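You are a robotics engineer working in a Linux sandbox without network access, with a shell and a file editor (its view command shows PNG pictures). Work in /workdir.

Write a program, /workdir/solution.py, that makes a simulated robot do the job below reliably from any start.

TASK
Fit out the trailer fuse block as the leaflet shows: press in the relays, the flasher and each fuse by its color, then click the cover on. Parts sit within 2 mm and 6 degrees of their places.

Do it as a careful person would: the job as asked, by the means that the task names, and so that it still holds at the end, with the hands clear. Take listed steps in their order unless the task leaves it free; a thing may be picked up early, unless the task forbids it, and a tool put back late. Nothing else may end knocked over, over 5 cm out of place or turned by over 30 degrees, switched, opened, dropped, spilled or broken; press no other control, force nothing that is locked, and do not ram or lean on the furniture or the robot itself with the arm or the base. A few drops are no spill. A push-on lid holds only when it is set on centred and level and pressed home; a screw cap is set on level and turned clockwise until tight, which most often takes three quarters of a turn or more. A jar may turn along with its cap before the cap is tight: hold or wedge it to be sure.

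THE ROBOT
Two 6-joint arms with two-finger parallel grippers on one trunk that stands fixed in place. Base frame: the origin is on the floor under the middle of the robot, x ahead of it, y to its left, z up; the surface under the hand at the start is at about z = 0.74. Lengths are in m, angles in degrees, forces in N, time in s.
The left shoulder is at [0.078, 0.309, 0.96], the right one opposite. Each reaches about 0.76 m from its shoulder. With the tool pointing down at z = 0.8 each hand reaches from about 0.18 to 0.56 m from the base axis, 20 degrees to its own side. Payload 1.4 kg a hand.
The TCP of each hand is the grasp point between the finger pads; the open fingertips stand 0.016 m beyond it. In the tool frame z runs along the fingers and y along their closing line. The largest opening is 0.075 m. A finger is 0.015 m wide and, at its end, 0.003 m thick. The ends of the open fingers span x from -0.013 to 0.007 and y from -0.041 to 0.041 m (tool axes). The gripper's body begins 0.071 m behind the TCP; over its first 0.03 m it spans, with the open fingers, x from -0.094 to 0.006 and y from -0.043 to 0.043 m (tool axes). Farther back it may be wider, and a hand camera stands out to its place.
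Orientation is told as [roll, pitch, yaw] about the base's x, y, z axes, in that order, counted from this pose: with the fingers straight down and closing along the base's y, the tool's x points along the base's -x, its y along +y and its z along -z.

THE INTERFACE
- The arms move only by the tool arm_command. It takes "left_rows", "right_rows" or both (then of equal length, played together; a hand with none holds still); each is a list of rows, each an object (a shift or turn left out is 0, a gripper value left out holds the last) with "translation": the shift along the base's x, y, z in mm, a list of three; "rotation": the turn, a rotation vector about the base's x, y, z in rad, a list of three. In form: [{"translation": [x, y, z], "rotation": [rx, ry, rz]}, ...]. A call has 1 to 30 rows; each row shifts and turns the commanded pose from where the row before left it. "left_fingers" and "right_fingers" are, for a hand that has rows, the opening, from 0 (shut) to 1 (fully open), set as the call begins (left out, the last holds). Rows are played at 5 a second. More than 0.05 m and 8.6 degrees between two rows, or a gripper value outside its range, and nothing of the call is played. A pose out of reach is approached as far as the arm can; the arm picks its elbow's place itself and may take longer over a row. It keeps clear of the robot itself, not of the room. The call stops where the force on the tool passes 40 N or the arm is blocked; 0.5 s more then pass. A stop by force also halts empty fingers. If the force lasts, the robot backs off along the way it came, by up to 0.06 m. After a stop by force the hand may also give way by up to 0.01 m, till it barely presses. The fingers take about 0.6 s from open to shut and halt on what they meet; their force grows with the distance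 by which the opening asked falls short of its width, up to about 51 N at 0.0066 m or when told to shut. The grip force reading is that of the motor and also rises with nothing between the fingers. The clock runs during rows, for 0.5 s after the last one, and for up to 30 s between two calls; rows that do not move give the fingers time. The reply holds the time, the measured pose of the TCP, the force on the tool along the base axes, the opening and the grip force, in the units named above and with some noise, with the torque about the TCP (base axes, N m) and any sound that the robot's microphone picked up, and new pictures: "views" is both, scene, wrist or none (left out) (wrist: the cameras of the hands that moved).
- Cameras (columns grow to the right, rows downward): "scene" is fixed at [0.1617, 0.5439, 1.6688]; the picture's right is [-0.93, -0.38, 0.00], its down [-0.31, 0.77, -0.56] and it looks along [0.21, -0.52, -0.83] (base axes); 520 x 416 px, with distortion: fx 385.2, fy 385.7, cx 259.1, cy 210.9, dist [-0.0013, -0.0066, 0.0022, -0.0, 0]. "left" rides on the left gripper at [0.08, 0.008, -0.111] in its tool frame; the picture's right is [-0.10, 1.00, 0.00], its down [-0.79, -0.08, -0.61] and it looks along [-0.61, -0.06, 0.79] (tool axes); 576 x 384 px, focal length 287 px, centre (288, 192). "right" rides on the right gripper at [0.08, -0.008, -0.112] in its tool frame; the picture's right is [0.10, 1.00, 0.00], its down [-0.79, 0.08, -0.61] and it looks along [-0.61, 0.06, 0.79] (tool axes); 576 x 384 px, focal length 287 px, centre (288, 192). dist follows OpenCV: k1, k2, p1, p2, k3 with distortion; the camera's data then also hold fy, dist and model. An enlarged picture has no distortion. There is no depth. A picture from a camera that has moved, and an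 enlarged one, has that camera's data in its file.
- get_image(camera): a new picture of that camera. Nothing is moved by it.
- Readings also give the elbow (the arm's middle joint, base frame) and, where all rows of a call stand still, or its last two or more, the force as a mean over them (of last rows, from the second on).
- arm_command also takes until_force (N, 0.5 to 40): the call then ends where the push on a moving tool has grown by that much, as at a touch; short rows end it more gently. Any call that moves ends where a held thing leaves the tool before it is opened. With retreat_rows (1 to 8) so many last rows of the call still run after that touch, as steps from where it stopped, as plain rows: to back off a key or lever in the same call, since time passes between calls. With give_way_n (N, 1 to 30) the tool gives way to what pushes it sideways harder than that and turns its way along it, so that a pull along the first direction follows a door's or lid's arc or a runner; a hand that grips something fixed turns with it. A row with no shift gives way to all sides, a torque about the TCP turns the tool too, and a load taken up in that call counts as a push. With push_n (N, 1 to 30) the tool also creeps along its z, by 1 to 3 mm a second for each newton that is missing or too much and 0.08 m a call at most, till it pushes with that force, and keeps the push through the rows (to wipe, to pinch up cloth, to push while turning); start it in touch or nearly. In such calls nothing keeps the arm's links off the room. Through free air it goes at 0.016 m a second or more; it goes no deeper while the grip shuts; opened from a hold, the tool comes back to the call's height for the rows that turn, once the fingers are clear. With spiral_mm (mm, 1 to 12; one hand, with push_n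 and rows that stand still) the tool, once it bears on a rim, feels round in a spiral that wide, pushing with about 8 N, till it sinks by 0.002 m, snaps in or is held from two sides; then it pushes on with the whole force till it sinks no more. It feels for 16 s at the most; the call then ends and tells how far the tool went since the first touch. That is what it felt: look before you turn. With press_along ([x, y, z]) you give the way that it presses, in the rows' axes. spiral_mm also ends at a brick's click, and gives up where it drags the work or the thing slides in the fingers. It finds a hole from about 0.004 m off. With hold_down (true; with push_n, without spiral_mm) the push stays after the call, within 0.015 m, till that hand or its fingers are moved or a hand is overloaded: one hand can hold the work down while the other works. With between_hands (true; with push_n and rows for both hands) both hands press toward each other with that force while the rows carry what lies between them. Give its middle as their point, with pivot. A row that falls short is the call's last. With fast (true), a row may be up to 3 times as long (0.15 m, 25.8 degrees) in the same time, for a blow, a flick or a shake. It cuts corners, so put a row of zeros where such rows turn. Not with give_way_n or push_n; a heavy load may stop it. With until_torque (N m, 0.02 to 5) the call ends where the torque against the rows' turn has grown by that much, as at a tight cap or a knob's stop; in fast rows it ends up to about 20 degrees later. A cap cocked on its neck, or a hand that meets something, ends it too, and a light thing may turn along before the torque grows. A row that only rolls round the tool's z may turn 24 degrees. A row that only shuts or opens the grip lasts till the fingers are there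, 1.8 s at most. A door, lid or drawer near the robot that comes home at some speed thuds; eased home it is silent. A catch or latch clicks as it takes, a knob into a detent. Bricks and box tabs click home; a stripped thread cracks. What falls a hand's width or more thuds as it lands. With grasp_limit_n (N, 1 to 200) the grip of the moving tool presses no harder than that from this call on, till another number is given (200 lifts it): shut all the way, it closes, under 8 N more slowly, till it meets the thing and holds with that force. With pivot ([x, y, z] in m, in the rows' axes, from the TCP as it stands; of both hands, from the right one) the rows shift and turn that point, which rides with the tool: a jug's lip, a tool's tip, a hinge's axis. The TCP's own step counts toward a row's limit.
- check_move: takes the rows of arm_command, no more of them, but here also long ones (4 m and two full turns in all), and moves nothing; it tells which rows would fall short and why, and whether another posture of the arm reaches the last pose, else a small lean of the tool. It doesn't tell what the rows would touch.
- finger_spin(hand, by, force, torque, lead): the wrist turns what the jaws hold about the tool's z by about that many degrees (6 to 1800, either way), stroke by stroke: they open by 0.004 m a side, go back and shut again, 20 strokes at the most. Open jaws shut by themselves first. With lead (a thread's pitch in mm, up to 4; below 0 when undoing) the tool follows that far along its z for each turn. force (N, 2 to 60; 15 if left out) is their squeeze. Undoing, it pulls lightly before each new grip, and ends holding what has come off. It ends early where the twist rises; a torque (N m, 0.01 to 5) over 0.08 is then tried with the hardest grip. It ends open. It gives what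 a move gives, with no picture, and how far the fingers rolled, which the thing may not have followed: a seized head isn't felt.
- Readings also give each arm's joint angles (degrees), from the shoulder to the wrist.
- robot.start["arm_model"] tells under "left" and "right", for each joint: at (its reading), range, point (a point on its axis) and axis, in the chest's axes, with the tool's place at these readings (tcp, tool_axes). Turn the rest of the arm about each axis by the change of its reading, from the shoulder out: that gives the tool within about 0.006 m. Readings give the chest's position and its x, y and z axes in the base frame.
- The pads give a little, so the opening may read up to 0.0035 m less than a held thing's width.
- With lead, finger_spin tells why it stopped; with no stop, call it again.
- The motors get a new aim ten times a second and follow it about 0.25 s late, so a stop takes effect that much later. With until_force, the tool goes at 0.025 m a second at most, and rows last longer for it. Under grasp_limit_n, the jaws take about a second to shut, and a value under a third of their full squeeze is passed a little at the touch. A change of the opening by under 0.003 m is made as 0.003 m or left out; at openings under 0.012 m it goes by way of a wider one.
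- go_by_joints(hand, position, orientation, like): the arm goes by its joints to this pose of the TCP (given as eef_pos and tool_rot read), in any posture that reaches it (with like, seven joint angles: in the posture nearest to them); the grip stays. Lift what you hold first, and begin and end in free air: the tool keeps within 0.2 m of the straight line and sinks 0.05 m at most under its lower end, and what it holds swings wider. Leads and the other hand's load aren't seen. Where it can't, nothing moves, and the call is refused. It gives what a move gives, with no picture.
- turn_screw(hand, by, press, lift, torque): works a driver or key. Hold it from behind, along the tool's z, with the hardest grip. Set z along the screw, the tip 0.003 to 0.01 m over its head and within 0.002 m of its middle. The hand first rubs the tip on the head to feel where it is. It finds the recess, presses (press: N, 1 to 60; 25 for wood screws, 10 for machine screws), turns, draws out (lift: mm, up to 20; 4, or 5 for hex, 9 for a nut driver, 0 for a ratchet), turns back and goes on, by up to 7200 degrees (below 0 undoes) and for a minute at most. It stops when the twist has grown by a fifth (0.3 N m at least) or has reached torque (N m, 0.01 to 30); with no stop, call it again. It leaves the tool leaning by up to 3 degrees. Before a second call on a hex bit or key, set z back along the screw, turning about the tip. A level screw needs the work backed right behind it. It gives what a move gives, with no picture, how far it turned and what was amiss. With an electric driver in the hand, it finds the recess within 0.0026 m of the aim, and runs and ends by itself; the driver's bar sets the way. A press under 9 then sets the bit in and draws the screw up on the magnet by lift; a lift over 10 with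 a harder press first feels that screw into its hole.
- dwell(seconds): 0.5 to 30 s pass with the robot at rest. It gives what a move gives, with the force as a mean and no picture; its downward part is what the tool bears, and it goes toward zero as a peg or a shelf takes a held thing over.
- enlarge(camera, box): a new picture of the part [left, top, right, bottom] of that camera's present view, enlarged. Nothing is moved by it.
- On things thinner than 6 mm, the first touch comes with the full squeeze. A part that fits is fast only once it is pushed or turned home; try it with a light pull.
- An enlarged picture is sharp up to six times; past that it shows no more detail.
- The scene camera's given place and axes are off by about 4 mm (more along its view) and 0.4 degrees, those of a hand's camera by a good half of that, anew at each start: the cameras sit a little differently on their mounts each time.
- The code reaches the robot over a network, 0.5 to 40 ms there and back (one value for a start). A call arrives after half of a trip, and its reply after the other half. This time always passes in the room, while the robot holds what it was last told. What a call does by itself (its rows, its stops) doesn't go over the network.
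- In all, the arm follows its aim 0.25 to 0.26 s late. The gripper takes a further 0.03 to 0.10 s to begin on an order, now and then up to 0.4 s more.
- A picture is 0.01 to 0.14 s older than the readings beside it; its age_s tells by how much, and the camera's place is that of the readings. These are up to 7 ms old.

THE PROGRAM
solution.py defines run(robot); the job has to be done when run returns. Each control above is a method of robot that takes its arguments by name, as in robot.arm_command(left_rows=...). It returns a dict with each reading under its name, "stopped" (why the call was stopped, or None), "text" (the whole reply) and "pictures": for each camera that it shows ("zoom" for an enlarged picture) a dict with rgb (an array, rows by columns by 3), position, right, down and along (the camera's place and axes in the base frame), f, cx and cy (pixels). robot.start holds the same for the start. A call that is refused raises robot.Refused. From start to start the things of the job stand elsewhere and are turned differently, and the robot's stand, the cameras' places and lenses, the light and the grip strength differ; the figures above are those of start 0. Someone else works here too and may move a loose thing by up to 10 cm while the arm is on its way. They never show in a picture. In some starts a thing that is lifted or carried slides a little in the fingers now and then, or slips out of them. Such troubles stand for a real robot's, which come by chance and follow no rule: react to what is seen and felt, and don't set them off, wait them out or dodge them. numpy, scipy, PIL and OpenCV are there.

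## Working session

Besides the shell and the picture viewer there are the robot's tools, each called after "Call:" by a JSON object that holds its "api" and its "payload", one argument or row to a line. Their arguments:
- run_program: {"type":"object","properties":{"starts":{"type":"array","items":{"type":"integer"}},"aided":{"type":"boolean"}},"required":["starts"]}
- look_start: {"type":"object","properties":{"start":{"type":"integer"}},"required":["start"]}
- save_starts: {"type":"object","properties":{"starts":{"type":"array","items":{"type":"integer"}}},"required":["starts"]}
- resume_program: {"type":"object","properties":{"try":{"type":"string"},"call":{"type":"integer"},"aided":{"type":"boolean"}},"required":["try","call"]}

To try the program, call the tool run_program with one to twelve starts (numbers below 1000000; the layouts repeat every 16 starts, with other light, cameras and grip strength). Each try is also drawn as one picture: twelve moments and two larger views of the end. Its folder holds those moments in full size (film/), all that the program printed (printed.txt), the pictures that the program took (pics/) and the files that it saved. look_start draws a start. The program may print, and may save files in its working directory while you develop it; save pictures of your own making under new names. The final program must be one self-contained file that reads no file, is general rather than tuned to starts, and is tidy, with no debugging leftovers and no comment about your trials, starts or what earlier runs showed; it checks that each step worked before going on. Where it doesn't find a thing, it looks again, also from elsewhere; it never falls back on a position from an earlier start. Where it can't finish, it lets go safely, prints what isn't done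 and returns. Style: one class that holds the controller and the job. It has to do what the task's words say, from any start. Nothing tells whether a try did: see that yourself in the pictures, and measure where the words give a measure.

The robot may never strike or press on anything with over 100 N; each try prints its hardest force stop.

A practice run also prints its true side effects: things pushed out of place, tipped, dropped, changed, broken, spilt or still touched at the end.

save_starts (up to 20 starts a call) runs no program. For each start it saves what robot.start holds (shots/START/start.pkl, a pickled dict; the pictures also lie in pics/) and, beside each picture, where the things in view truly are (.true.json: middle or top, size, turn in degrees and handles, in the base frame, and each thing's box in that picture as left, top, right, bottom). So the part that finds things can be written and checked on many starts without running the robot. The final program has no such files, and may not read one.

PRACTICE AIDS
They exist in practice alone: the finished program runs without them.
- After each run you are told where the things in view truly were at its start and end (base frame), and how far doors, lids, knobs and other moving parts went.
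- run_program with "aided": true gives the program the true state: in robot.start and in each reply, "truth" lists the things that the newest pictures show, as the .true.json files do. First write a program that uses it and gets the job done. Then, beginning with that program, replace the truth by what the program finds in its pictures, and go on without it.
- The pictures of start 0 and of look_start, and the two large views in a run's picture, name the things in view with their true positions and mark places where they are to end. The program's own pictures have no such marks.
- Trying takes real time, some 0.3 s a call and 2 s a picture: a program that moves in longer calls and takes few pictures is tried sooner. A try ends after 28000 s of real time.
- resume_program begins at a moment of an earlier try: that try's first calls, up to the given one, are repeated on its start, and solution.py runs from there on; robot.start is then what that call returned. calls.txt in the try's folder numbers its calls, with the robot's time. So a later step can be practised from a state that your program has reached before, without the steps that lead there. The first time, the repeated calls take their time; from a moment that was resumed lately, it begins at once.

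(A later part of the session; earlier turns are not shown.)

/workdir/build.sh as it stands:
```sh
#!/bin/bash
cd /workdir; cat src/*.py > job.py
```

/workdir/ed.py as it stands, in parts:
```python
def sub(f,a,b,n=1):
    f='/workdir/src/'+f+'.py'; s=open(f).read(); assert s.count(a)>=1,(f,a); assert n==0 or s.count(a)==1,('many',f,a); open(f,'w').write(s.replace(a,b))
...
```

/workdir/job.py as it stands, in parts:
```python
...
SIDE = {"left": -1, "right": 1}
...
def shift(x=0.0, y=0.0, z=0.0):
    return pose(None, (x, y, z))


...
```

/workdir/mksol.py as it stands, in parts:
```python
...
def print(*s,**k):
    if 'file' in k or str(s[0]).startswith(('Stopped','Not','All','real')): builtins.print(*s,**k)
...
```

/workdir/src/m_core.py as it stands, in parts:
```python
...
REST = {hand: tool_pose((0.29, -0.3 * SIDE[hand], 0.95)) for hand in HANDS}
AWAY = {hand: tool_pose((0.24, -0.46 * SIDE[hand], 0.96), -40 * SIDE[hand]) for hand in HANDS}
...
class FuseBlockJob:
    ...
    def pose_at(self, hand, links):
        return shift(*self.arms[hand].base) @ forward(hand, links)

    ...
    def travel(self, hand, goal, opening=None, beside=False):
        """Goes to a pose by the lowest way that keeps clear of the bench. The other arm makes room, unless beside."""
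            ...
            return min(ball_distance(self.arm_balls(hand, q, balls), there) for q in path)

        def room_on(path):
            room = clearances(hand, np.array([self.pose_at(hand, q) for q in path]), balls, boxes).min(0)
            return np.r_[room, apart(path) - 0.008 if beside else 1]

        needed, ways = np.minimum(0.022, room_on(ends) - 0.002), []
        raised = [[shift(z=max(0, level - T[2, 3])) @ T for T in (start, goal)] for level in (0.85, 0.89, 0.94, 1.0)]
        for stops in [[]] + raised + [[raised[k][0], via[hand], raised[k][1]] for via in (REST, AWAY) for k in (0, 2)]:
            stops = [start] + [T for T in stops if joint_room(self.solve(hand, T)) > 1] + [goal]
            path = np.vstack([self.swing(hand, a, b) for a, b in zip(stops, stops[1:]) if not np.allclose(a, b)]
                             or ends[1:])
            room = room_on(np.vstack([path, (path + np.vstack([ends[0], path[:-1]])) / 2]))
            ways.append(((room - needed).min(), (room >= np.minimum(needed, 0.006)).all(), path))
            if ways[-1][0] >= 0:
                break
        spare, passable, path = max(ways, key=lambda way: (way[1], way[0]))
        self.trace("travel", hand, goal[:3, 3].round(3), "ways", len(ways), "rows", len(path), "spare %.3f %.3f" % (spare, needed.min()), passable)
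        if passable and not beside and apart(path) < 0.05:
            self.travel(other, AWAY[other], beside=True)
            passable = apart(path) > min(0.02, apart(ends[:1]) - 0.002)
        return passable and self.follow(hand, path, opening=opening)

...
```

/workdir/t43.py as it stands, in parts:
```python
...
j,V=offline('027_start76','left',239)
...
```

```bash
cd /workdir && cat src/r_run.py src/o_search.py src/n_cal.py; cat dbg.py; cat sol_full.py mksol.py; cat t43.py
```

```text
    # ------------------------------------------------------------ the whole job

    def step(self, part):
        """Takes the part one step nearer to its seat, from wherever it is."""
        hand = self.holder(part)
        if hand is None:
            if part.pose is None:
                self.search(part)
            return self.pick(part)
        self.check_hold(hand)
        arm = self.arms[hand]
        if hand == "right":
            spins = np.array(twins(part.shape, np.eye(4)))
            costs, openings = self.stance_costs(hand, part, self.block @ part.seat @ spins @ inv(arm.held),
                                                np.full(len(spins), arm.width))
            self.trace("seating", costs.round(1), openings)
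            if costs.min() < np.inf and arm.held[2, 2] < -0.45 and arm.refusals < 2:
                return self.press_in(part, spins[costs.argmin()], openings[costs.argmin()])
        elif part.shape is not COVER:
            cost, offer, k = self.plan_meeting(part, arm.held, arm.width, self.seat_costs(part), self.giving_poses())
            self.trace("meeting", round(cost, 1), k is not None and (part.shape.grasps.names[k], mm(offer @ DOWN)))
            if cost < 2 * STAGING:
                return self.hand_over(part, offer, k)
        cost, place, opening = self.plan_staging(hand, part, arm.held, arm.width, self.router(part))
        self.trace("staging", cost, place is not None and mm(place))
        self.set_down(hand, part, *((place, opening) if np.isfinite(cost) else self.plan_laying(hand, part)))

    def fit(self, part):
        for _ in range(24):
            try:
                self.step(part)
            except Setback as setback:
                print(f"{part.name}: {setback}")
                self.trace("SETBACK", part.name, setback)
            if part.seated:
                return
        raise LookupError(f"the {part.name} could not be fitted")

    def get_ready(self):
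        """Finds the block, calibrates both arms on it and surveys the bench."""
        self.follow("left", self.swing("left", self.tool("left"), REST["left"]), opening=WIDEST)
        if not self.find_the_block():
            raise LookupError("the fuse block is nowhere to be seen")
        for hand in ("right", "left"):
            if not self.learn_arm(hand):
                raise LookupError(f"the {hand} hand's camera doesn't show the block well enough")
        self.learn_bench()

    def clear_hands(self):
        """Lays down what a hand still holds, and takes both hands off the bench."""
        for hand, arm in self.arms.items():
            if arm.load:
                with contextlib.suppress(Setback):
                    self.set_down(hand, arm.load, *self.plan_laying(hand, arm.load))
            if self.block is not None:
                self.travel(hand, REST[hand])

    def run(self):
        try:
            self.get_ready()
            for part in self.parts:
                self.fit(part)
        except (LookupError, self.robot.Refused) as failure:
            print(f"Stopped: {failure}.")
        self.clear_hands()
        missing = [part.name for part in self.parts if not part.seated]
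        print(f"Not fitted: {', '.join(missing)}." if missing else "All parts are pressed in and the cover is on.")

    # ------------------------------------------------------------ finding the parts

    def survey(self, near=None, skew=0):
        """Looks over the bench from above, or over the part of it near a point. Gives the views and their charts."""
        cells = at(self.block, np.mgrid[-0.24:0.13:0.02, -0.46:0.47:0.02, -BLOCK_HEIGHT:0:1].reshape(3, -1).T)
        cells = cells[(cells[:, 0] > 0.17) & (near is None or np.linalg.norm((cells - near)[:, :2], axis=1) < 0.14)]
        poses = np.array([tool_pose((x, y, z), yaw + skew, lean) for x, y, z, yaw, lean in itertools.product(
            np.arange(0.25, 0.56, 0.05), np.arange(-0.6, 0.41, 0.1), (0.93, 0.99), range(-50, 51, 25), (-25, -10, 5))])
        options, shown = [], []
        for hand, arm in self.arms.items():
            ok = (joint_room(self.solve(hand, poses)) > 6) & (poses[:, 1, 3] * SIDE[hand] < 0.15)
            ok[ok] = clearance(hand, poses[ok], hand_balls(WIDEST), self.fixtures()) > 0.03
            for T in poses[ok]:
                view = SimpleNamespace(camera=T @ arm.mount, f=FOCAL, centre=PICTURE / 2)
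                options.append((hand, T))
                shown.append(well_placed(project(view, cells))
                             * np.clip((unit(view.camera[:3, 3] - cells)[:, 2] - 0.65) / 0.2, 0, 1))
        shown, covered, views = np.array(shown), np.zeros(len(cells)), []
        for _ in range(14):
            gain = np.maximum(shown - covered, 0).sum(1)
            if gain.max() < 0.012 * len(cells) + 3:
                break
            here = {hand: self.tool(hand)[:3, 3] for hand in HANDS}
            best = (gain / [1 + 2 * np.linalg.norm(T[:3, 3] - here[hand]) for hand, T in options]).argmax()
            hand, T = options[best]
            if self.travel(hand, T, WIDEST):
                views.append(self.look(hand))
                covered = np.maximum(covered, shown[best])
            shown[best] = 0
        charts = [chart_view(view, self.block) for view in views]
        for hand, arm in self.arms.items():
            whites = [seen.white for view, seen in zip(views, charts) if view.hand == hand]
            arm.white = np.median(whites, axis=0) if whites else arm.white
        return views, charts

    def learn_bench(self):
        """Finds the racks, the leaflet and the parts."""
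        views, charts = self.survey()
        self.racks = find_racks(merged(charts, [np.where(seen.wood, 1, -0.5 * seen.bare) for seen in charts]), self.block)
        votes = sum(leaflet_votes(view, self.block) for view in views)
        self.leaflet = self.block @ LEAFLET_FEET[votes.argmax()] if votes.max() > 25 else None
        self.trace("bench", [mm(inv(self.block) @ r.pose) for r in self.racks], votes.max(), mm(LEAFLET_FEET[votes.argmax()]))
        self.follow_leads(self.parts, charts, 8)

    def search(self, part):
        """Looks for a part near where it was last seen, then all over the bench from other places."""
        for near, skew in ((part.last_seen, 0), (None, 12), (None, -12)):
            charts = self.survey(near, skew)[1]
            self.follow_leads([part], charts, 4 if near is not None else 10)
            if part.pose is not None:
                return
        raise LookupError(f"the {part.name} is nowhere to be seen")

    def follow_leads(self, parts, charts, most):
        """Looks closely at the likeliest places of each missing part, until it is found."""
        for part in sorted(parts, key=lambda one: [one.shape is s for s in (FLASHER, RELAY, FUSE)]):
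            for k, lead in enumerate(self.leads(part, charts)[:most] if charts else ()):
                if self.examine(part, lead, k):
                    break

    def viewpoint(self, target, distance, variety=0):
        """The hand and its pose that look down on the target most steeply, the present pose if that will do."""
        choices = np.array(list(itertools.product(distance + np.arange(4) * 0.05, range(-90, 91, 15), range(-25, 36, 12))))
        best = (np.inf, None, None)
        for hand, arm in self.arms.items():
            now = self.tool(hand)
            poses = np.array([self.view_pose(hand, target, *choice, row=95) for choice in choices] + [now])
            way = (poses @ arm.mount)[:, :3, 3] - target
            cost = (5 * abs(0.92 - unit(way)[:, 2]) + 5 * abs(np.linalg.norm(way, axis=1) - distance)
                    + np.r_[0.45 + abs(choices[:, 1] - 40 * np.sin(2 * variety)) / 200, variety % 3 == 2]
                    + np.linalg.norm(poses[:, :3, 3] - now[:3, 3], axis=1))
            view = SimpleNamespace(camera=now @ arm.mount, f=FOCAL, centre=PICTURE / 2)
            ok = (joint_room(self.solve(hand, poses)) > 5) & (arm.load is None)
            ok[-1] &= well_placed(project(view, target + np.array([[-1, -1, 0], [-1, 1, 0], [1, -1, 0], [1, 1, 0]])
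                                          * (distance - 0.1) / 3)).all()
            ok[ok] = clearance(hand, poses[ok], hand_balls(WIDEST), [TABLE] + self.obstacles()) > 0.02
            if ok.any() and cost[ok].min() < best[0]:
                best = cost[ok].min(), hand, poses[ok][cost[ok].argmin()]
        return best[1:]

    def look_for(self, hand, part, point, reach, block=None):
        """A picture that frames a part near a point, and knows what else may hide it."""
        block = self.block if block is None else block
        size = np.linalg.norm(part.shape.corners - part.shape.middle, axis=1).max()
        distance = np.linalg.norm((self.tool(hand) @ self.arms[hand].mount)[:3, 3] - point)
        view = self.look(hand, point, min(6, 0.6 * distance / (size + reach)))
        if part.shape is not COVER:
            view.tops = self.racks + [block_box(block)]
            view.screens += [(block @ one.seat if one.seated else one.pose, body_of(one.shape))
                             for one in self.parts if one is not part and one.pose is not None and one.shape is not COVER]
        return view

    def tops(self):
        return self.racks + [block_box(self.block)]

    def identify(self, hand, part, point, reach):
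        """Notes the part's pose if the hand's camera shows it resting near the point."""
        view = self.look_for(hand, part, point, reach)
        fit = recognise(view, part, point, reach)
        view.fit = fit  # trace
        self.trace("identify", part.name, hand, point.round(3), fit and (round(fit.rating, 2), mm(fit.pose)))
        if not fit or fit.rating < CONVINCING or self.claimed(part, at(fit.pose, part.shape.middle)):
            return False
        part.pose, part.last_seen = settled(part.shape, fit.pose, self.tops()), fit.pose[:3, 3]
        return True

    def claimed(self, part, point):
        """Whether another part is known to be at this point."""
        return any(np.linalg.norm((point - at(one.pose, one.shape.middle))[:2]) < (0.012 if one.shape is FUSE else 0.024)
                   for one in self.parts if one is not part and one.pose is not None and one.shape is not COVER)

    def leads(self, part, charts):
        """The likeliest places of the part on the charts."""
        boxes = [one for one in self.obstacles(but=part)
                 if part.shape is FLASHER or not any(one is rack for rack in self.racks)]
        taken = np.any([box_distance(one, at(self.block, CHART)) < 0.012 for one in boxes], axis=0)
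        return [point for point in at(self.block, spots(part, charts, taken)) if not self.claimed(part, point)]

    def examine(self, part, point, variety=0):
        """Looks from close by whether the part is near a point."""
        hand, T = self.viewpoint(point, 0.36 if part.shape is COVER else 0.22, variety)
        if hand is None or not (np.allclose(T, self.tool(hand)) or self.travel(hand, T, WIDEST)):
            return False
        if part.shape is COVER:
            return self.identify(hand, part, point, 0.07)
        near = [lead for lead in self.leads(part, [chart_view(self.look(hand), self.block)])
                if np.linalg.norm((lead - point)[:2]) < 0.045]
        return self.identify(hand, part, near[0] if near else point, 0.022)
    # ------------------------------------------------------------ learning the arms and the bench

    def fixtures(self):
        """Boxes round what stands fast: the robot's stand, the block on its board and the leaflets."""
        ground = self.block @ shift(z=-BLOCK_HEIGHT)
        boxes = STAND + [box(ground, (0.135, 0.245, 0.026)), block_box(self.block),
                         box(ground @ shift(0.26, -0.23, 0.135), (0.2, 0.44, 0.28))]
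        foot = ground @ shift(0.085, 0.24) if self.leaflet is None else self.leaflet
        length = 0.5 if self.leaflet is None else 0.44
        return boxes + [box(foot @ turn("y", LEAFLET_LEAN) @ shift(0.05, 0, 0.15), (0.1, length, 0.32))]

    def obstacles(self, but=None):
        lying = [shape_box(part.shape, part.pose) for part in self.parts
                 if part.pose is not None and part is not but and not self.holder(part)]
        return self.fixtures() + self.racks + lying

    def block_viewpoints(self, hand):
        """A few poses that see the block, with the wrist's joints set very differently."""
        target = at(self.block, [-0.012, 0, 0])
        choices = list(itertools.product((0.24, 0.29, 0.34, 0.39, 0.44, 0.5), range(-135, 91, 15),
                                         (-10, 5, 20, 35, 50), (-30, -15, 0, 15, 30)))
        poses = np.array([self.view_pose(hand, target, *choice) for choice in choices])
        q = self.solve(hand, poses)
        distance = np.array(choices)[:, 0]
        eyes = (poses @ self.arms[hand].mount)[:, :3, 3]
        ok = (joint_room(q) > 6) & (poses[:, 2, 3] > 0.87) & ((eyes - target)[:, 2] / distance > 0.55)
        ok[ok] = clearance(hand, poses[ok], hand_balls(WIDEST), self.fixtures()) > 0.025
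        poses, q, distance = poses[ok], q[ok], distance[ok]
        low, high = np.percentile(q[:, 3:], [5, 95], axis=0)
        low, high = np.maximum(low, [0, 60, -70]), np.minimum(high, [80, 120, 70])
        chosen = []
        for wish in ((0.4, 0.6, 1), (0.9, 0, 0.7), (0.1, 1, 0.5), (0.9, 0.8, 0.2), (0.2, 0.2, 0), (0.5, 0.5, 0.6)):
            off = (q[:, 3:] - low) / (high - low) - wish
            chosen.append(poses[((off ** 2) @ [0.5, 1, 2] + 3 * distance).argmin()])
        return chosen

    def learn_arm(self, hand):
        """Calibrates one arm and its camera on the block and on its own fingertips."""
        arm, views = self.arms[hand], []
        for k in range(12):
            count = sum(s.hand == hand for s in self.sightings)
            if k >= 6 and count >= 5 and arm.fingertips is not None:
                break
            self.travel(hand, self.block_viewpoints(hand)[k % 6], WIDEST)
            views.append(self.look(hand))
            centre = self.block[:3, 3]
            zoom = np.linalg.norm(views[-1].camera[:3, 3] - centre) / (0.18 if count else 0.28)
            self.sight_block(self.look(hand, centre, zoom), 0.05 if count else 0.09)
            tips = find_fingertips(views, arm.mount) if k >= 4 else None
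            if tips is not None:
                arm.fingertips = (tips - views[0].centre) / views[0].f
        self.calibrate()
        return arm.fingertips is not None and sum(s.hand == hand for s in self.sightings) >= 3

    def find_the_block(self):
        """Looks over the bench with the right hand's camera until it shows the block."""
        for x, y in itertools.product((0.36, 0.28, 0.44), (-0.22, -0.05, -0.4)):
            self.follow("right", self.swing("right", self.tool("right"), tool_pose((x, y, 0.97))), opening=WIDEST)
            view = self.look("right")
            self.block = shift(x + 0.12, y, TABLE_Z + BLOCK_HEIGHT)
            fit = find_block(view, inv(view.camera) @ self.block, 0.2)
            if fit:
                self.block = shift(*(view.camera @ fit.pose)[:2, 3], TABLE_Z + BLOCK_HEIGHT)
                return True
        return False
import sys,time,pickle,traceback,os
sys.path.insert(0,'/workdir')
from job import *
np.set_printoptions(precision=4,suppress=True,linewidth=220)
SHAPES={'FUSE':FUSE,'RELAY':RELAY,'FLASHER':FLASHER,'COVER':COVER,'FILLING':FILLING}
class Pk(pickle.Pickler):
    def persistent_id(s,o):
        if isinstance(o,SimpleNamespace): return next((k for k,v in SHAPES.items() if v is o),None)
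class Up(pickle.Unpickler):
    def persistent_load(s,k): return SHAPES[k]
def dump(o,path):
    with open(path,'wb') as f: Pk(f).dump(o)
def load(path): return Up(open(path,'rb')).load()
class Dbg(FuseBlockJob):
    """development wrapper: trace file, kept views"""
    def __init__(s,robot):
        s.tf=open('trace.txt','w'); s.views=[]; s.t0=time.time(); s.ncall=0
        outer=s
        class Count:
            def __getattr__(self,k):
                v=getattr(robot,k)
                if k in('start','Refused'): return v
                def f(**kw):
                    r=v(**kw); outer.ncall+=1
                    if 'truth' in r: outer.truth=r['truth']
                    return r
                return f
        s.truth=robot.start.get('truth')
        super().__init__(Count())
    def trace(s,*w):
        print('#%d t%.1f'%(s.ncall,s.readings.get('clock',0)),*w,file=s.tf,flush=True)
    def look(s,*a,**k):
        v=super().look(*a,**k); v.call=s.ncall; v.truth=s.truth; f=sys._getframe(1); v.who=f.f_code.co_name if f.f_code.co_name!='look_for' else f.f_back.f_code.co_name; v.shape=getattr(f.f_locals.get('part'),'shape',None); s.views.append(v); s.shrink(s.views[-3:-2],s.views[-32:-31]); return v
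    def shrink(s,old,older):
        for v in old: [vars(v).pop(k,None) for k in('tones','edge_maps')]
        for v in older:
            if hasattr(v,'rgb'): [vars(v).pop(k,None) for k in('tones','edge_maps')]; v.jpg=cv2.imencode('.jpg',v.rgb,[1,97,cv2.IMWRITE_JPEG_SAMPLING_FACTOR,cv2.IMWRITE_JPEG_SAMPLING_FACTOR_444])[1]; del v.rgb
    def state(s):
        return {k:v for k,v in s.__dict__.items() if k not in('robot','tf','views','readings','t0','truth','ncall','charts')}
    def checkpoint(s,name):
        dump(s.state(),f'state_{name}.pkl'); s.trace('CHECKPOINT',name)
    def restore(s,path):
        s.__dict__.update(load(path))
    def dump(s):
        s.shrink([],s.views)
        dump(s.views,'views.pkl'); dump(s.state(),'state_end.pkl')
        print('real %.0f s'%(time.time()-s.t0))
    def go(s,hand,T,**kw): return s.follow(hand,s.swing(hand,s.tool(hand),T),**kw)
def main(body,cls=Dbg):
    def run(robot):
        j=cls(robot)
        try: body(j)
        except Exception: traceback.print_exc(file=sys.stdout); j.trace(traceback.format_exc())
        finally: j.dump()
    return run
def quickcal(j):
    j.go('left',REST['left']); j.find_the_block()
    for h in('right','left'):
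        j.trace('learn',h,j.learn_arm(h),[s.fit.support for s in j.sightings])

def scr(j,v):
    v.screens=[(j.tool(h)@shift(y=s*j.gap(h)/2),FINGERS[s]) for h in HANDS for s in(-1,1)]; return v
def mmdeg(T): return (untwist(T)*np.r_[[1000]*3,[57.3]*3]).round(2)
def st(j,h,tag):
    a=j.arms[h]; r=j.readings
    W=np.r_[j.force(h),r[h+'_ft_torque']]
    j.trace(tag,'lag',(a.aim-a.motors).round(2) if a.aim is not None else None,'tau',(jacobian(h,a.motors).T@W).round(2),'F',W[:3],'gap',j.gap(h),[l for l in r['text'].split('\n') if not l.startswith(('left_','right_','chest','clock')) and 'joints allow' not in l])
import job,builtins
job.print=lambda s: builtins.print(s) if s.startswith(('Stopped','Not','All')) else None

_load=load
class LazyView(SimpleNamespace):
    def __getattr__(s,k):
        if k=='rgb': s.rgb=cv2.imdecode(s.jpg,1); return s.rgb
        raise AttributeError(k)
def load(path):
    o=_load(path)
    if isinstance(o,dict):
        for p in o.get('parts',()): vars(p).setdefault('daring',0.0)
    return [LazyView(**vars(v)) for v in o] if isinstance(o,list) else o
def offline(run,state,call=None):
    """a job without robot, in the state of a checkpoint; arms as in the last views up to call"""
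    j=FuseBlockJob(SimpleNamespace(start=pickle.load(open('/workdir/shots/0/start.pkl','rb')))); j.__dict__.update(load(f'runs/{run}/state_{state}.pkl'))
    V=load(f'runs/{run}/views.pkl'); j.trace=print
    for v in V:
        if call and v.call<=call: j.arms[v.hand].motors=v.motors
    return j,V
import sys; sys.path.insert(0,'/workdir')
from dbg import *
class Full(Dbg):
    def learn_bench(s):
        s.checkpoint('cal'); super().learn_bench(); s.checkpoint('bench')
    def fit(s,p):
        if not p.seated: super().fit(p); s.checkpoint(p.name.split()[0]); 
run=main(lambda j:j.run(),Full)
"""self-contained tracing build -> solution.py"""
import subprocess,re
subprocess.run('./build.sh',shell=True)
d=open('dbg.py').read(); d=d[d.index('np.set_printoptions'):d.index('def quickcal')].replace("def load(path): return Up(open(path,'rb')).load()\n",'')
d=re.sub(r"    def restore.*\n.*\n",'',d)
f=open('sol_full.py').read(); f=f[f.index('class Full'):]
open('solution.py','w').write(open('job.py').read()+'\nimport sys,time,pickle,traceback,builtins\n'+d+'''
def print(*s,**k):
    if 'file' in k or str(s[0]).startswith(('Stopped','Not','All','real')): builtins.print(*s,**k)
'''+f)
from dbg import *
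j,V=offline('027_start76','left',239)
v=[v for v in V if v.call==239][0]; part=j.parts[1]; L=j.arms['left']; L.load=part; L.held=inv(v.tool)@v.fit.pose; L.width=.028; j.readings['left_finger_gap']=.0275; j.readings['right_finger_gap']=.04
k=[i for i,n in enumerate(RELAY.grasps.names) if tuple(n)==(0,20,0,10,0)][0]
goal=shift(*v.fit.pose[:3,2]*2*HOVER)@v.fit.pose@RELAY.grasps.poses[k]
print(mm(goal@DOWN),j.solve('right',goal),j.links('right'),j.links('left'))
balls=j.loaded_hand('right',.04); there=j.arm_balls('left',j.links('left'),j.loaded_hand('left',.0275))
for name,start in(('now',j.tool('right')),('rest',REST['right'])):
  print(name)
  for q in j.swing('right',start,goal)[::2]:
    c=clearances('right',j.pose_at('right',q)[None],balls,[CLUTTER]+j.obstacles())[0]
    print(q.round(),j.pose_at('right',q)[:3,3].round(3),c.argmin(),c.min().round(3),ball_distance(j.arm_balls('right',q,balls),there).round(3))
```

```bash
cd /workdir && export OMP_NUM_THREADS=1 && python3 t43.py; cat src/g_grasp.py; cat src/c_room.py; cat mock.py
```

```text
[263.0, 47.2, 896.8, -34.7, -39.2, 126.4] [ 77.7811  14.2028 122.5743  14.7692 121.8217 -64.0979] [ 36.9382  25.7619 104.556   33.6928 102.2721  36.5395] [ 22.9736  34.6332 103.1594  37.5383  56.1382  44.0886]
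now
[ 39.  25. 106.  33. 103.  31.] [ 0.379 -0.057  0.842] 10 0.031 0.072
[ 43.  24. 107.  31. 105.  21.] [ 0.365 -0.047  0.843] 10 0.039 0.051
[ 48.  23. 109.  29. 107.  10.] [ 0.353 -0.038  0.846] 0 0.046 0.025
[ 52.  22. 111.  27. 109.  -1.] [ 0.342 -0.028  0.851] 0 0.048 0.012
[ 56.  20. 113.  25. 112. -11.] [ 0.331 -0.017  0.856] 0 0.05 0.009
[ 61.  19. 115.  23. 114. -22.] [ 0.32  -0.006  0.862] 0 0.05 0.003
[ 65.  18. 117.  21. 116. -32.] [0.308 0.007 0.87 ] 0 0.05 -0.01
[ 69.  17. 119.  19. 118. -43.] [0.295 0.02  0.878] 1 0.049 -0.004
[ 73.  15. 121.  17. 120. -54.] [0.28  0.033 0.887] 1 0.027 0.019
[ 78.  14. 123.  15. 122. -64.] [0.263 0.047 0.897] 1 0.017 0.029
rest
[  2.   0. 112.  66.  92.  -5.] [ 0.299 -0.291  0.944] 0 0.05 0.315
[ 10.   2. 113.  61.  95. -11.] [ 0.316 -0.269  0.932] 0 0.05 0.273
[ 18.   3. 114.  55.  98. -18.] [ 0.332 -0.243  0.922] 0 0.05 0.228
[ 26.   5. 115.  50. 101. -24.] [ 0.343 -0.211  0.913] 0 0.05 0.184
[ 34.   6. 116.  45. 104. -30.] [ 0.35  -0.175  0.907] 0 0.05 0.143
[ 42.   8. 118.  39. 108. -36.] [ 0.351 -0.135  0.902] 0 0.05 0.108
[ 50.   9. 119.  34. 111. -42.] [ 0.345 -0.094  0.898] 0 0.05 0.075
[ 58.  11. 120.  28. 114. -49.] [ 0.331 -0.051  0.896] 0 0.05 0.036
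[ 66.  12. 121.  23. 117. -55.] [ 0.31  -0.01   0.896] 0 0.05 0.004
[ 74.  13. 122.  17. 120. -61.] [0.28  0.029 0.896] 1 0.025 0.024

# ---------------------------------------------------------------- grasps

TIP = np.array([-0.0007, 0, 0.016])         # the middle between the fingers' ends, in the tool's frame
UP = np.array([0, 0, 1.0])
HOVER = 0.045


def grasp(spin, lean, beyond, height, tilt):
    """The tool's pose in a part's frame. With no lean it comes from the head; at -90 from a side, camera to the head."""
    return (turn("z", spin) @ shift(beyond * MM, 0, height * MM) @ turn("y", -lean) @ turn("x", tilt) @ DOWN
            @ shift(*-TIP))


def grasps_of(shape):
    """All grasps of a shape: their poses, widths and costs, and whether they leave the pins free to go in."""
    rows = []
    half = np.ptp(shape.corners, axis=0) / 2 / MM
    for spin in range(0, 360, 15 if shape is FLASHER else 90):
        width, thick = (15, 15) if shape is FLASHER else half[:2] if spin % 180 else half[1::-1]
        if shape is COVER:
            rows += [((spin, lean, 0, 43, 0), 14 if spin % 180 else 60, abs(lean - 5) / 15 + (spin % 180) / 60, True)
                     for lean in (-30, -15, 0, 10, 20, 30, 45)]
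            continue
        best, height = (20, 8) if shape is FUSE else (25, 10) if shape is RELAY else (30, 11)
        for lean in (-55, -45, -30, -15, 0, 10, 20, 30, 40, 48, 55):
            rows.append(((spin, lean, 0, height, 0), 2 * width, ((lean - best) / 22) ** 2 + 3 * (thick < 6), True))
        for lean, (tilt, most) in itertools.product(
                (-135, -125, -110, -100, -90, -80, -70, -62, 62, 75, 90, 105, 115, 125, 135),
                ((0, 6), (0, 2.5)) if shape is FLASHER else ((0, 6), (-8, 6), (8, 6))):
            deep = min(most, thick - 1.6 - 6.3 * abs(np.cos(np.radians(lean))) - (width + 6) * np.radians(abs(tilt)))
            rows.append(((spin, lean, np.sign(lean) * deep, 7, tilt), 2 * width,
                         (abs(abs(lean) - 90) / 25) ** 2 + (lean > 0) + abs(tilt) / 3 + (most < 6), False))
    names, widths, costs, by_head = map(np.array, zip(*rows))
    return SimpleNamespace(poses=np.array([grasp(*name) for name in names]), names=names.round(), widths=widths * MM, costs=costs, by_head=by_head)


for one in (FUSE, RELAY, FLASHER, COVER):
    one.grasps = grasps_of(one)


def likeness(grasps, k):
    """How much each grasp is like the one numbered k, from 0 to 1."""
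    return np.exp(-((grasps.poses - grasps.poses[k])[:, :3, :3] ** 2).sum((1, 2)) / 0.35)


def posture_costs(q):
    """How near a posture is to the joints' limits and to full stretch; infinite if it leaves no room to adjust."""
    room = joint_room(q)
    return np.where((room > 2) & (q[..., 2] > 36), 6 / np.maximum(room, 1) + np.maximum(56 - q[..., 2], 0) / 6, np.inf)


def squared_up(shape, held):
    """A part's pose in the tool's frame once the shutting fingers have centred and aligned it."""
    across = held[1, :3] * [1, 1, 0]
    if shape is not FLASHER:
        across = np.where(abs(across) == abs(across).max(), across, 0)
    pinch = np.array([0, 0, at(inv(held), TIP - [0, 0, 0.005])[2]])
    turned = rot(np.cross(held[:3, :3] @ unit(across), [0, 1, 0])) @ held[:3, :3]
    return pose(turned, at(held, pinch) * [1, 0, 1] - turned @ pinch)


def twins(shape, T):
    """The poses in which a part looks and fits the same as at T."""
    return [T] if shape is RELAY else [T, T @ turn("z", 180)]


def with_roll(shape, doubt):
    """The round flasher may also have rolled."""
    return doubt + doubt_of(0, (0, 0, 6 * (shape is FLASHER)))


# ---------------------------------------------------------------- room for the hands

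def box(T, size):
    return SimpleNamespace(pose=T, inverse=inv(T), half=np.asarray(size, float) / 2, top=T[2, 3] + size[2] / 2)


def shape_box(shape, T):
    low, high = shape.corners.min(0), shape.corners.max(0)
    return box(T @ shift(*(low + high) / 2), high - low)


def block_box(block):
    return box(block @ shift(z=-BLOCK_HEIGHT), (0.113, 0.219, 2 * BLOCK_HEIGHT))


def box_distance(one, points):
    out = abs(at(one.inverse, points)) - one.half
    return np.linalg.norm(np.maximum(out, 0), axis=-1) + np.minimum(out.max(-1), 0)


def beside_box(one, point):
    """How far a point is outside a box's footprint; below zero inside."""
    return (abs(at(one.inverse, point)) - one.half)[:2].max()


def finger_balls():
    balls = []
    for z, back in ((14.5, -6), (8, -12), (0, -19), (-10, -29), (-20, -40), (-30, -54), (-40, -71), (-50, -88),
                    (-66, -88)):
        radius = 1.5 + 0.105 * (14.5 - z)
        front = 5 + 0.06 * (16 - z) - radius
        for x in np.linspace(front, back, int((front - back) / (6 + radius)) + 2):
            balls += [(x, s * radius, z, radius) for s in (-1, 1)]
    return np.array(balls) * MM


FINGER_BALLS = finger_balls()
BODY_BALLS = np.array([(x, y, -86, 16) for x in (-80, -44, -8) for y in (-30, 0, 30)]
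                      + [(-44, 0, -120, 34), (-44, 0, -166, 48), (88, 0, -120, 24), (50, 0, -128, 12),
                         (15, 0, -130, 12)]) * MM
LINK_BALLS = 12
TABLE = box(shift(0.5, 0, TABLE_Z - 0.1), (3, 3, 0.2))
CLUTTER = box(shift(z=0.04) @ TABLE.pose, 2 * TABLE.half)       # as high as the parts that haven't been noticed
STAND = [box(shift(0.04, 0, 0.83), (0.26, 0.89, 0.085))] + [box(shift(0.06, y, 0.95), (0.13, 0.12, 0.3))
                                                            for y in (-0.3, 0.3)]
LEAFLET_LEAN = 25


def hand_balls(gap):
    """Balls (x, y, z, radius) in the tool's frame that fill the fingers, the gripper and its camera."""
    return np.vstack([FINGER_BALLS + np.sign(FINGER_BALLS) * [0, gap / 2, 0, 0], BODY_BALLS])


def part_balls(shape):
    points = np.vstack([shape.hull, shape.points[shape.piece == 0][::6]]) if shape is COVER else shape.hull
    return np.c_[points, np.full(len(points), MM)]


def link_balls(hand, q):
    joints = chain(hand, q)[1]
    return np.array([(*(a + (b - a) * t), 0.05) for a, b in zip(joints[1:4], joints[2:5]) for t in (0.25, 0.5, 0.75, 1)])


def moved(T, balls):
    return np.c_[at(T, balls[:, :3]), balls[:, 3]]


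def placed(poses, balls):
    """The centres of the balls for each of a stack of poses."""
    return balls[:, :3] @ poses[:, :3, :3].transpose(0, 2, 1) + poses[:, None, :3, 3]


def ball_distance(first, second):
    return (cdist(first[:, :3], second[:, :3]) - first[:, 3:] - second[:, 3]).min()


def clearances(hand, poses, balls, boxes):
    """For a stack of tool poses, the distance of the hand and the wrist from each box, up to 5 cm."""
    along = poses[:, :3, 2]
    wrist = poses[:, :3, 3] - LINKS[5, 0] * along + LINKS[5, 2] * poses[:, :3, 0]
    across = unit(np.cross([0, 0, 1.0], wrist - SHOULDER * [1, -SIDE[hand], 1]))
    normal = unit(np.cross(along, across))
    motors = np.stack([wrist + 0.06 * normal, wrist - LINKS[3, 0] * np.cross(across, normal)], 1)
    centres, radii = np.concatenate([placed(poses, balls), motors], 1), np.r_[balls[:, 3], 0.04, 0.05]
    out = np.full((len(poses), len(boxes)), 0.05)
    for k, one in enumerate(boxes):
        near = box_distance(one, poses[:, :3, 3] - 0.11 * along) < 0.25
        out[near, k] = (box_distance(one, centres[near]) - radii).min(1, initial=0.05)
    return out


def clearance(hand, poses, balls, boxes):
    return clearances(hand, poses, balls, boxes).min(1)


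def clearance_of(shape, T, boxes):
    """The least distance of a part from the boxes."""
    own = shape_box(shape, T)
    points = at(own.pose, np.mgrid[-1:1:5j, -1:1:9j, -1:1:3j].reshape(3, -1).T * own.half)
    return min(box_distance(one, points).min() for one in boxes)
"""kinematic stand-in: exercises the logic without pictures. usage: mock.py variant layouts..."""
import sys,time,pickle,traceback
import job
from job import *
import t27
np.set_printoptions(precision=4,suppress=True,linewidth=220)
class Rob:
    class Refused(Exception): pass
    def __init__(s,st):
        s.q={h:np.delete(st[h+'_joint angles'],2) for h in HANDS}; s.aim={h:forward(h,s.q[h]) for h in HANDS}; s.gap={h:.075 for h in HANDS}; s.t=0; s.start=s.reply()
    def reply(s,text=''):
        r=dict(stopped=None,text=text,clock=s.t)
        for h in HANDS:
            T=forward(h,s.q[h]); r.update({h+'_eef_pos':T[:3,3],h+'_tool_rot':Rotation.from_matrix((T@DOWN)[:3,:3]).as_euler('xyz',degrees=True),h+'_joint angles':np.insert(s.q[h],2,0),h+'_finger_gap':s.gap[h],h+'_wrist_force':[0,0,0]})
        return r
    def go_by_joints(s,hand,position,orientation):
        s.aim[hand]=pose(Rotation.from_euler('xyz',orientation,degrees=True).as_matrix(),position)@DOWN; return s.reply()
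    def arm_command(s,**k):
        for h in HANDS:
            if h+'_fingers' in k: s.gap[h]=k[h+'_fingers']*.075 or s.j.arms[h].width-.001
            for row in k.get(h+'_rows',[]):
                T=s.aim[h]; s.aim[h]=T=pose(rot(row['rotation'])@T[:3,:3],T[:3,3]+np.array(row['translation'])*MM); a=inverse(h,T); s.t+=.2
                if not joint_room(a)>-.01: return s.reply('falls short')
                F=FRICTION+DRAG*abs(weight_on(h,s.q[h])); s.q[h]=a-np.clip(a-s.q[h],-F,F)
        s.t+=.5; return s.reply()
    def get_image(s,camera): return dict(s.reply(),pictures={k:dict(rgb=np.zeros((384,576,3),np.uint8),f=287,cx=288,cy=192) for k in(camera,'zoom')})
    def enlarge(s,camera,box): return s.get_image(camera)
job.track=lambda v,p,T,d,r: SimpleNamespace(pose=T,rating=.7)
job.recognise=lambda v,p,pt,r: None
class J(FuseBlockJob):
    def trace(s,*w):
        print('t%.0f'%s.robot.t,*w,file=s.tf,flush=True)
        if w[0] in('plan','meeting','staging'): s.log.append(w[0][0]+(('%.0f'%w[2]+w[3][0]) if w[0]=='plan' else '%.0f'%w[1]))
        if w[0] in('SETBACK','stopped'): s.log.append('!'+str(w[2])[:22])
    def sight_seat(s,p,b): return s.block
    def push(s,f,w=0): return f>=13
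    def search(s,p):
        p.n=getattr(p,'n',0)+1
        if p.n>2: raise LookupError('lost')
        p.pose=p.was
    def pick(s,p): p.was=p.pose; super().pick(p)
    def fit(s,p): s.log.append('| '+p.name[:3]); super().fit(p)
    def get_ready(s):
        for h in HANDS: s.follow(h,s.swing(h,s.tool(h),REST[h]))
if __name__=='__main__':
  var=int(sys.argv[1])
  for L in map(int,sys.argv[2:]):
    f=t27.fake(L); r=Rob(f.robot.start); j=J(r); r.j=j; j.tf=open(f'v/mock{L}.txt','w'); j.log=[]
    j.block,j.leaflet,j.racks,j.parts=f.block,f.leaflet,f.racks,f.parts
    for p in j.parts: p.pose=p.all[var%len(p.all)]
    t0=time.time()
    import io,contextlib
    o=io.StringIO()
    try:
        with contextlib.redirect_stdout(o): j.run()
    except Exception: traceback.print_exc()
    print(L,*j.log,o.getvalue().splitlines()[-1:],'sim %.0f real %.0f'%(r.t,time.time()-t0),flush=True)
```

```bash
cd /workdir && cat src/a_geometry.py
```

```text
"""Fits out the trailer fuse block: relays, flasher, six fuses and the cover."""
import contextlib
import itertools
from types import SimpleNamespace

import cv2
import numpy as np
from scipy.ndimage import gaussian_filter1d
from scipy.optimize import least_squares
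from scipy.spatial import ConvexHull
from scipy.spatial.distance import cdist
from scipy.spatial.transform import Rotation

MM = 0.001
HANDS = ("left", "right")
SIDE = {"left": -1, "right": 1}
TABLE_Z = 0.74


# ---------------------------------------------------------------- poses

def rot(vector):
    return cv2.Rodrigues(np.asarray(vector, float))[0]


def rotvec(matrix):
    return Rotation.from_matrix(matrix).as_rotvec()


def pose(rotation=None, position=(0, 0, 0)):
    out = np.eye(4)
    out[:3, 3] = position
    if rotation is not None:
        out[:3, :3] = rotation
    return out


def shift(x=0.0, y=0.0, z=0.0):
    return pose(None, (x, y, z))


def turn(axis, degrees):
    return pose(rot(np.eye(3)["xyz".index(axis)] * np.radians(degrees)))


def twist(x):
    return pose(rot(x[3:6]), x[:3])


def untwist(T):
    return np.r_[T[:3, 3], rotvec(T[:3, :3])]


def inv(T):
    return pose(T[:3, :3].T, -T[:3, :3].T @ T[:3, 3])


def at(T, points):
    return np.asarray(points) @ T[:3, :3].T + T[:3, 3]


def unit(v):
    return v / np.maximum(np.linalg.norm(v, axis=-1, keepdims=True), 1e-12)


def angle_between(A, B):
    return np.degrees(np.linalg.norm(rotvec(A[:3, :3].T @ B[:3, :3])))


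def between(A, B, t):
    """The pose at the fraction t of the straight way from A to B."""
    return pose(rot(t * rotvec(B[:3, :3] @ A[:3, :3].T)) @ A[:3, :3], A[:3, 3] + t * (B[:3, 3] - A[:3, 3]))


def yaw_of(T):
    return np.degrees(np.arctan2(T[1, 0], T[0, 0]))


def mm(T):  # trace
    return (untwist(T) * np.r_[[1000] * 3, [57.3] * 3]).round(1).tolist()  # trace


DOWN = pose(np.diag([-1.0, 1.0, -1.0]))


def tool_pose(position, yaw=0.0, lean=0.0):
    """Fingers down, turned by yaw; with a lean they point away from the camera's side."""
    return shift(*position) @ turn("z", yaw) @ turn("y", -lean) @ DOWN


# ---------------------------------------------------------------- the arms

SHOULDER = np.array([0.06, 0.3, 0.96])
LINKS = np.array([[0.02, 0, 0], [0, 0, 0.264], [0.245, 0, 0.06], [0.074, 0, 0], [0, 0, 0], [0.1663, 0, -0.044]])
FLANGE = np.array([[0, 0, 1.0], [0, 1, 0], [-1, 0, 0]])
LOWEST = np.array([-148, -88, 20, -88, 2, -118.0])
HIGHEST = np.array([173, 118, 175, 88, 178, 118.0])
FRICTION = np.array([0.5, 0.3, 0.55, 0.9, 0.8, 0.7])       # degrees by which a joint trails its aim
DRAG = np.array([0, 0.1, 0.12, 0.45, 0.45, 0.45])          # and more degrees per N m of weight
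STIFFNESS = np.array([80, 80, 80, 10, 10, 10.0])           # N m / rad
PLAY = np.array([0.12, 0, 0, 0.2, 0.2, 0.2])               # usual degrees of backlash, to each side
SAG = np.array([0, 0.05, 0.07, 0.35, 0.35, 0])             # degrees per N m of weight
MASSES = np.array([1.4, 1.0, 0.45, 0.4, 0.6])
WIDEST = 0.075


def chain(hand, q):
    """The tool's pose, and a point and the direction of each joint's axis."""
    s = SIDE[hand]
    axes = np.array([[0, 0, s], [0, 1, 0], [0, 1, 0], [0, 1, 0], [0, 0, -s], [s, 0, 0]], float)
    R, p = np.eye(3), SHOULDER * [1, -s, 1]
    points, directions = [], []
    for axis, angle, link in zip(axes, np.radians(q - np.array([0, 0, 90, 0, 90, 0])), LINKS):
        points.append(p)
        directions.append(R @ axis)
        R = R @ rot(axis * angle)
        p = p + R @ link
    return pose(R @ FLANGE, p), np.array(points), np.array(directions)


def forward(hand, q):
    return chain(hand, q)[0]


def jacobian(hand, q, point=None):
    T, points, axes = chain(hand, q)
    return np.vstack([np.cross(axes, (T[:3, 3] if point is None else point) - points).T, axes.T])


def inverse(hand, T):
    """Joint angles for one pose or for a stack of poses; NaN where the arm is too short."""
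    s = SIDE[hand]
    R = T[..., :3, :3]
    wrist = T[..., :3, 3] - LINKS[5, 0] * R[..., 2] + LINKS[5, 2] * R[..., 0] - SHOULDER * [1, -s, 1]
    swing = np.arctan2(wrist[..., 1], wrist[..., 0])
    M = R @ FLANGE.T
    ahead = np.cos(swing)[..., None] * M[..., 0, :] + np.sin(swing)[..., None] * M[..., 1, :]
    aside = np.cos(swing)[..., None] * M[..., 1, :] - np.sin(swing)[..., None] * M[..., 0, :]
    pitch = np.arctan2(-M[..., 2, 0], ahead[..., 0])
    x = np.hypot(wrist[..., 0], wrist[..., 1]) - LINKS[0, 0] - LINKS[3, 0] * np.cos(pitch)
    z = wrist[..., 2] + LINKS[3, 0] * np.sin(pitch)
    upper, fore = LINKS[1, 2], np.linalg.norm(LINKS[2])
    with np.errstate(invalid="ignore"):
        bend = np.arccos((x * x + z * z - upper ** 2 - fore ** 2) / (2 * upper * fore))
    lift = np.arctan2(x, z) - np.arctan2(fore * np.sin(bend), upper + fore * np.cos(bend))
    elbow = bend + np.arctan2(LINKS[2, 2], LINKS[2, 0])
    return np.degrees(np.stack([s * swing, lift, elbow, pitch - lift - elbow + np.pi / 2,
                                np.pi / 2 - s * np.arcsin(np.clip(aside[..., 0], -1, 1)),
                                s * np.arctan2(-aside[..., 2], aside[..., 1])], -1))


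def joint_room(q):
    """Degrees that are left to the nearest joint limit."""
    return np.nan_to_num(np.minimum(q - LOWEST, HIGHEST - q).min(-1), nan=-99.0)


def weight_on(hand, q):
    """The torque of the arm's weight on each joint."""
    T, points, axes = chain(hand, q)
    centres = np.vstack([(points[1:4] + points[2:5]) / 2, points[4] + np.outer([0.03, 0.08], T[:3, 2])])
    weights = np.outer(MASSES, [0, 0, -9.81])
    return np.array([axes[j] @ np.cross(centres - points[j], weights)[max(j - 1, 0):].sum(0) for j in range(6)])


def give(hand, q, trend):
    """The degrees by which the links sag, and where in its backlash (-1 to 1) each of them rests."""
    load = weight_on(hand, q)
    return SAG * load, np.clip(load / 0.1 - trend, -1, 1)


def nominal_mount(hand):
    s = SIDE[hand]
    u, _, v = np.linalg.svd(np.array([[0.0976 * s, 0.9952, 0], [-0.787, 0.077 * s, -0.6122],
                                      [-0.6092, 0.06 * s, 0.7907]]).T)
    return pose(u @ v, [0.0794, -0.00775 * s, -0.112])


# ---------------------------------------------------------------- pictures

PICTURE, FOCAL = np.array([576, 384]), 287.0


def pixels(view, points):
    """Where points, given in the camera's frame, lie in its picture."""
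    return points[..., :2] / np.maximum(points[..., 2:], 1e-4) * view.f + view.centre


def project(view, points):
    return pixels(view, at(inv(view.camera), points))


def rays(view, uv):
    flat = (np.asarray(uv, float) - view.centre) / view.f
    return np.concatenate([flat, np.ones(flat.shape[:-1] + (1,))], -1) @ view.camera[:3, :3].T


def on_plane(view, uv, z):
    ray, eye = rays(view, uv), view.camera[:3, 3]
    return eye + ray * ((z - eye[2]) / np.minimum(ray[..., 2], -1e-3))[..., None]


def sample(image, uv):
    flat = np.asarray(uv, np.float32).reshape(-1, 2)
    count = len(flat)
    flat = np.vstack([flat, np.zeros((-count % 256 or 256, 2), np.float32)]).reshape(-1, 256, 2)
    out = cv2.remap(image, flat, None, cv2.INTER_LINEAR, borderMode=cv2.BORDER_REPLICATE)
    return out.reshape((-1,) + image.shape[2:])[:count].reshape(np.shape(uv)[:-1] + image.shape[2:])


def in_picture(view, uv, margin=0):
    return ((uv >= margin) & (uv <= np.array(view.rgb.shape[1::-1]) - 1 - margin)).all(-1)


def peak_place(values, index):
    """The position of each row's peak at index, to a fraction of a step."""
    rows = np.arange(len(values))
    before, top, after = (values[rows, index + k] for k in (-1, 0, 1))
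    return index + np.clip(0.5 * (before - after) / np.minimum(before - 2 * top + after, -1e-6), -1, 1)
```

```bash
cd /workdir && export OMP_NUM_THREADS=1 && python3 - <<'E'
from ed import *
sub('src/m_core.py','''        for stops in [[]] + raised + [[raised[k][0], via[hand], raised[k][1]] for via in (REST, AWAY) for k in (0, 2)]:
''','''        homeward = [[raised[k][0], via[hand], raised[k][1]] for via in (REST, AWAY) for k in (0, 2)]
        bowed = [[shift(*bow) @ self.pose_at(hand, ends[0] + (ends[1] - ends[0]) * t)] for t in (0.7, 0.4)
                 for bow in itertools.product((0, -0.05, 0.05), (0, 0.07 * -SIDE[hand]), (0.06, 0))]
        for stops in [[]] + raised + homeward + bowed:
''')
sub('src/m_core.py','''            if ways[-1][0] >= 0:
                break
''','''            if ways[-1][0] >= 0 or (len(ways) > 8 and any(way[1] for way in ways)):
                break
''')
E
./build.sh; cat >> t43.py <<'E'
j.follow=lambda *a,**k: True
t=time.time(); print(j.travel('right',goal,.04,beside=True),time.time()-t)
E
python3 t43.py | tail -3; cat ed.py
```

```text
[ 74.  13. 122.  17. 120. -61.] [0.28  0.029 0.896] 1 0.025 0.024
travel right [0.263 0.047 0.897] ways 9 rows 33 spare -0.022 0.015 False
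False 0.2952601909637451
def sub(f,a,b,n=1):
    f='/workdir/src/'+f+'.py'; s=open(f).read(); assert s.count(a)>=1,(f,a); assert n==0 or s.count(a)==1,('many',f,a); open(f,'w').write(s.replace(a,b))
def span(f,a,b,new):
    """replaces from the start of a up to the start of b"""
    f='/workdir/src/'+f+'.py'; s=open(f).read(); i=s.index(a); k=s.index(b,i) if b else len(s); open(f,'w').write(s[:i]+new+s[k:])Traceback (most recent call last):
  File "<stdin>", line 2, in <module>
  File "/workdir/ed.py", line 2, in sub
    f='/workdir/src/'+f+'.py'; s=open(f).read(); assert s.count(a)>=1,(f,a); assert n==0 or s.count(a)==1,('many',f,a); open(f,'w').write(s.replace(a,b))
                                 ~~~~^^^
FileNotFoundError: [Errno 2] No such file or directory: '/workdir/src/src/m_core.py.py'
```

```bash
cd /workdir && export OMP_NUM_THREADS=1 && python3 - <<'E'
from ed import *
sub('m_core','''        for stops in [[]] + raised + [[raised[k][0], via[hand], raised[k][1]] for via in (REST, AWAY) for k in (0, 2)]:
''','''        homeward = [[raised[k][0], via[hand], raised[k][1]] for via in (REST, AWAY) for k in (0, 2)]
        bowed = [[shift(*bow) @ self.pose_at(hand, ends[0] + (ends[1] - ends[0]) * t)] for t in (0.7, 0.4)
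                 for bow in itertools.product((0, -0.05, 0.05), (-0.07 * SIDE[hand], 0), (0.06, 0))]
        for stops in [[]] + raised + homeward + bowed:
''')
sub('m_core','''            if ways[-1][0] >= 0:
                break
''','''            if ways[-1][0] >= 0 or (len(ways) > 8 and any(way[1] for way in ways)):
                break
''')
E
./build.sh; python3 t43.py | tail -3
```

```text
[ 74.  13. 122.  17. 120. -61.] [0.28  0.029 0.896] 1 0.025 0.024
travel right [0.263 0.047 0.897] ways 11 rows 19 spare -0.006 0.015 True
True 0.3270118236541748
```

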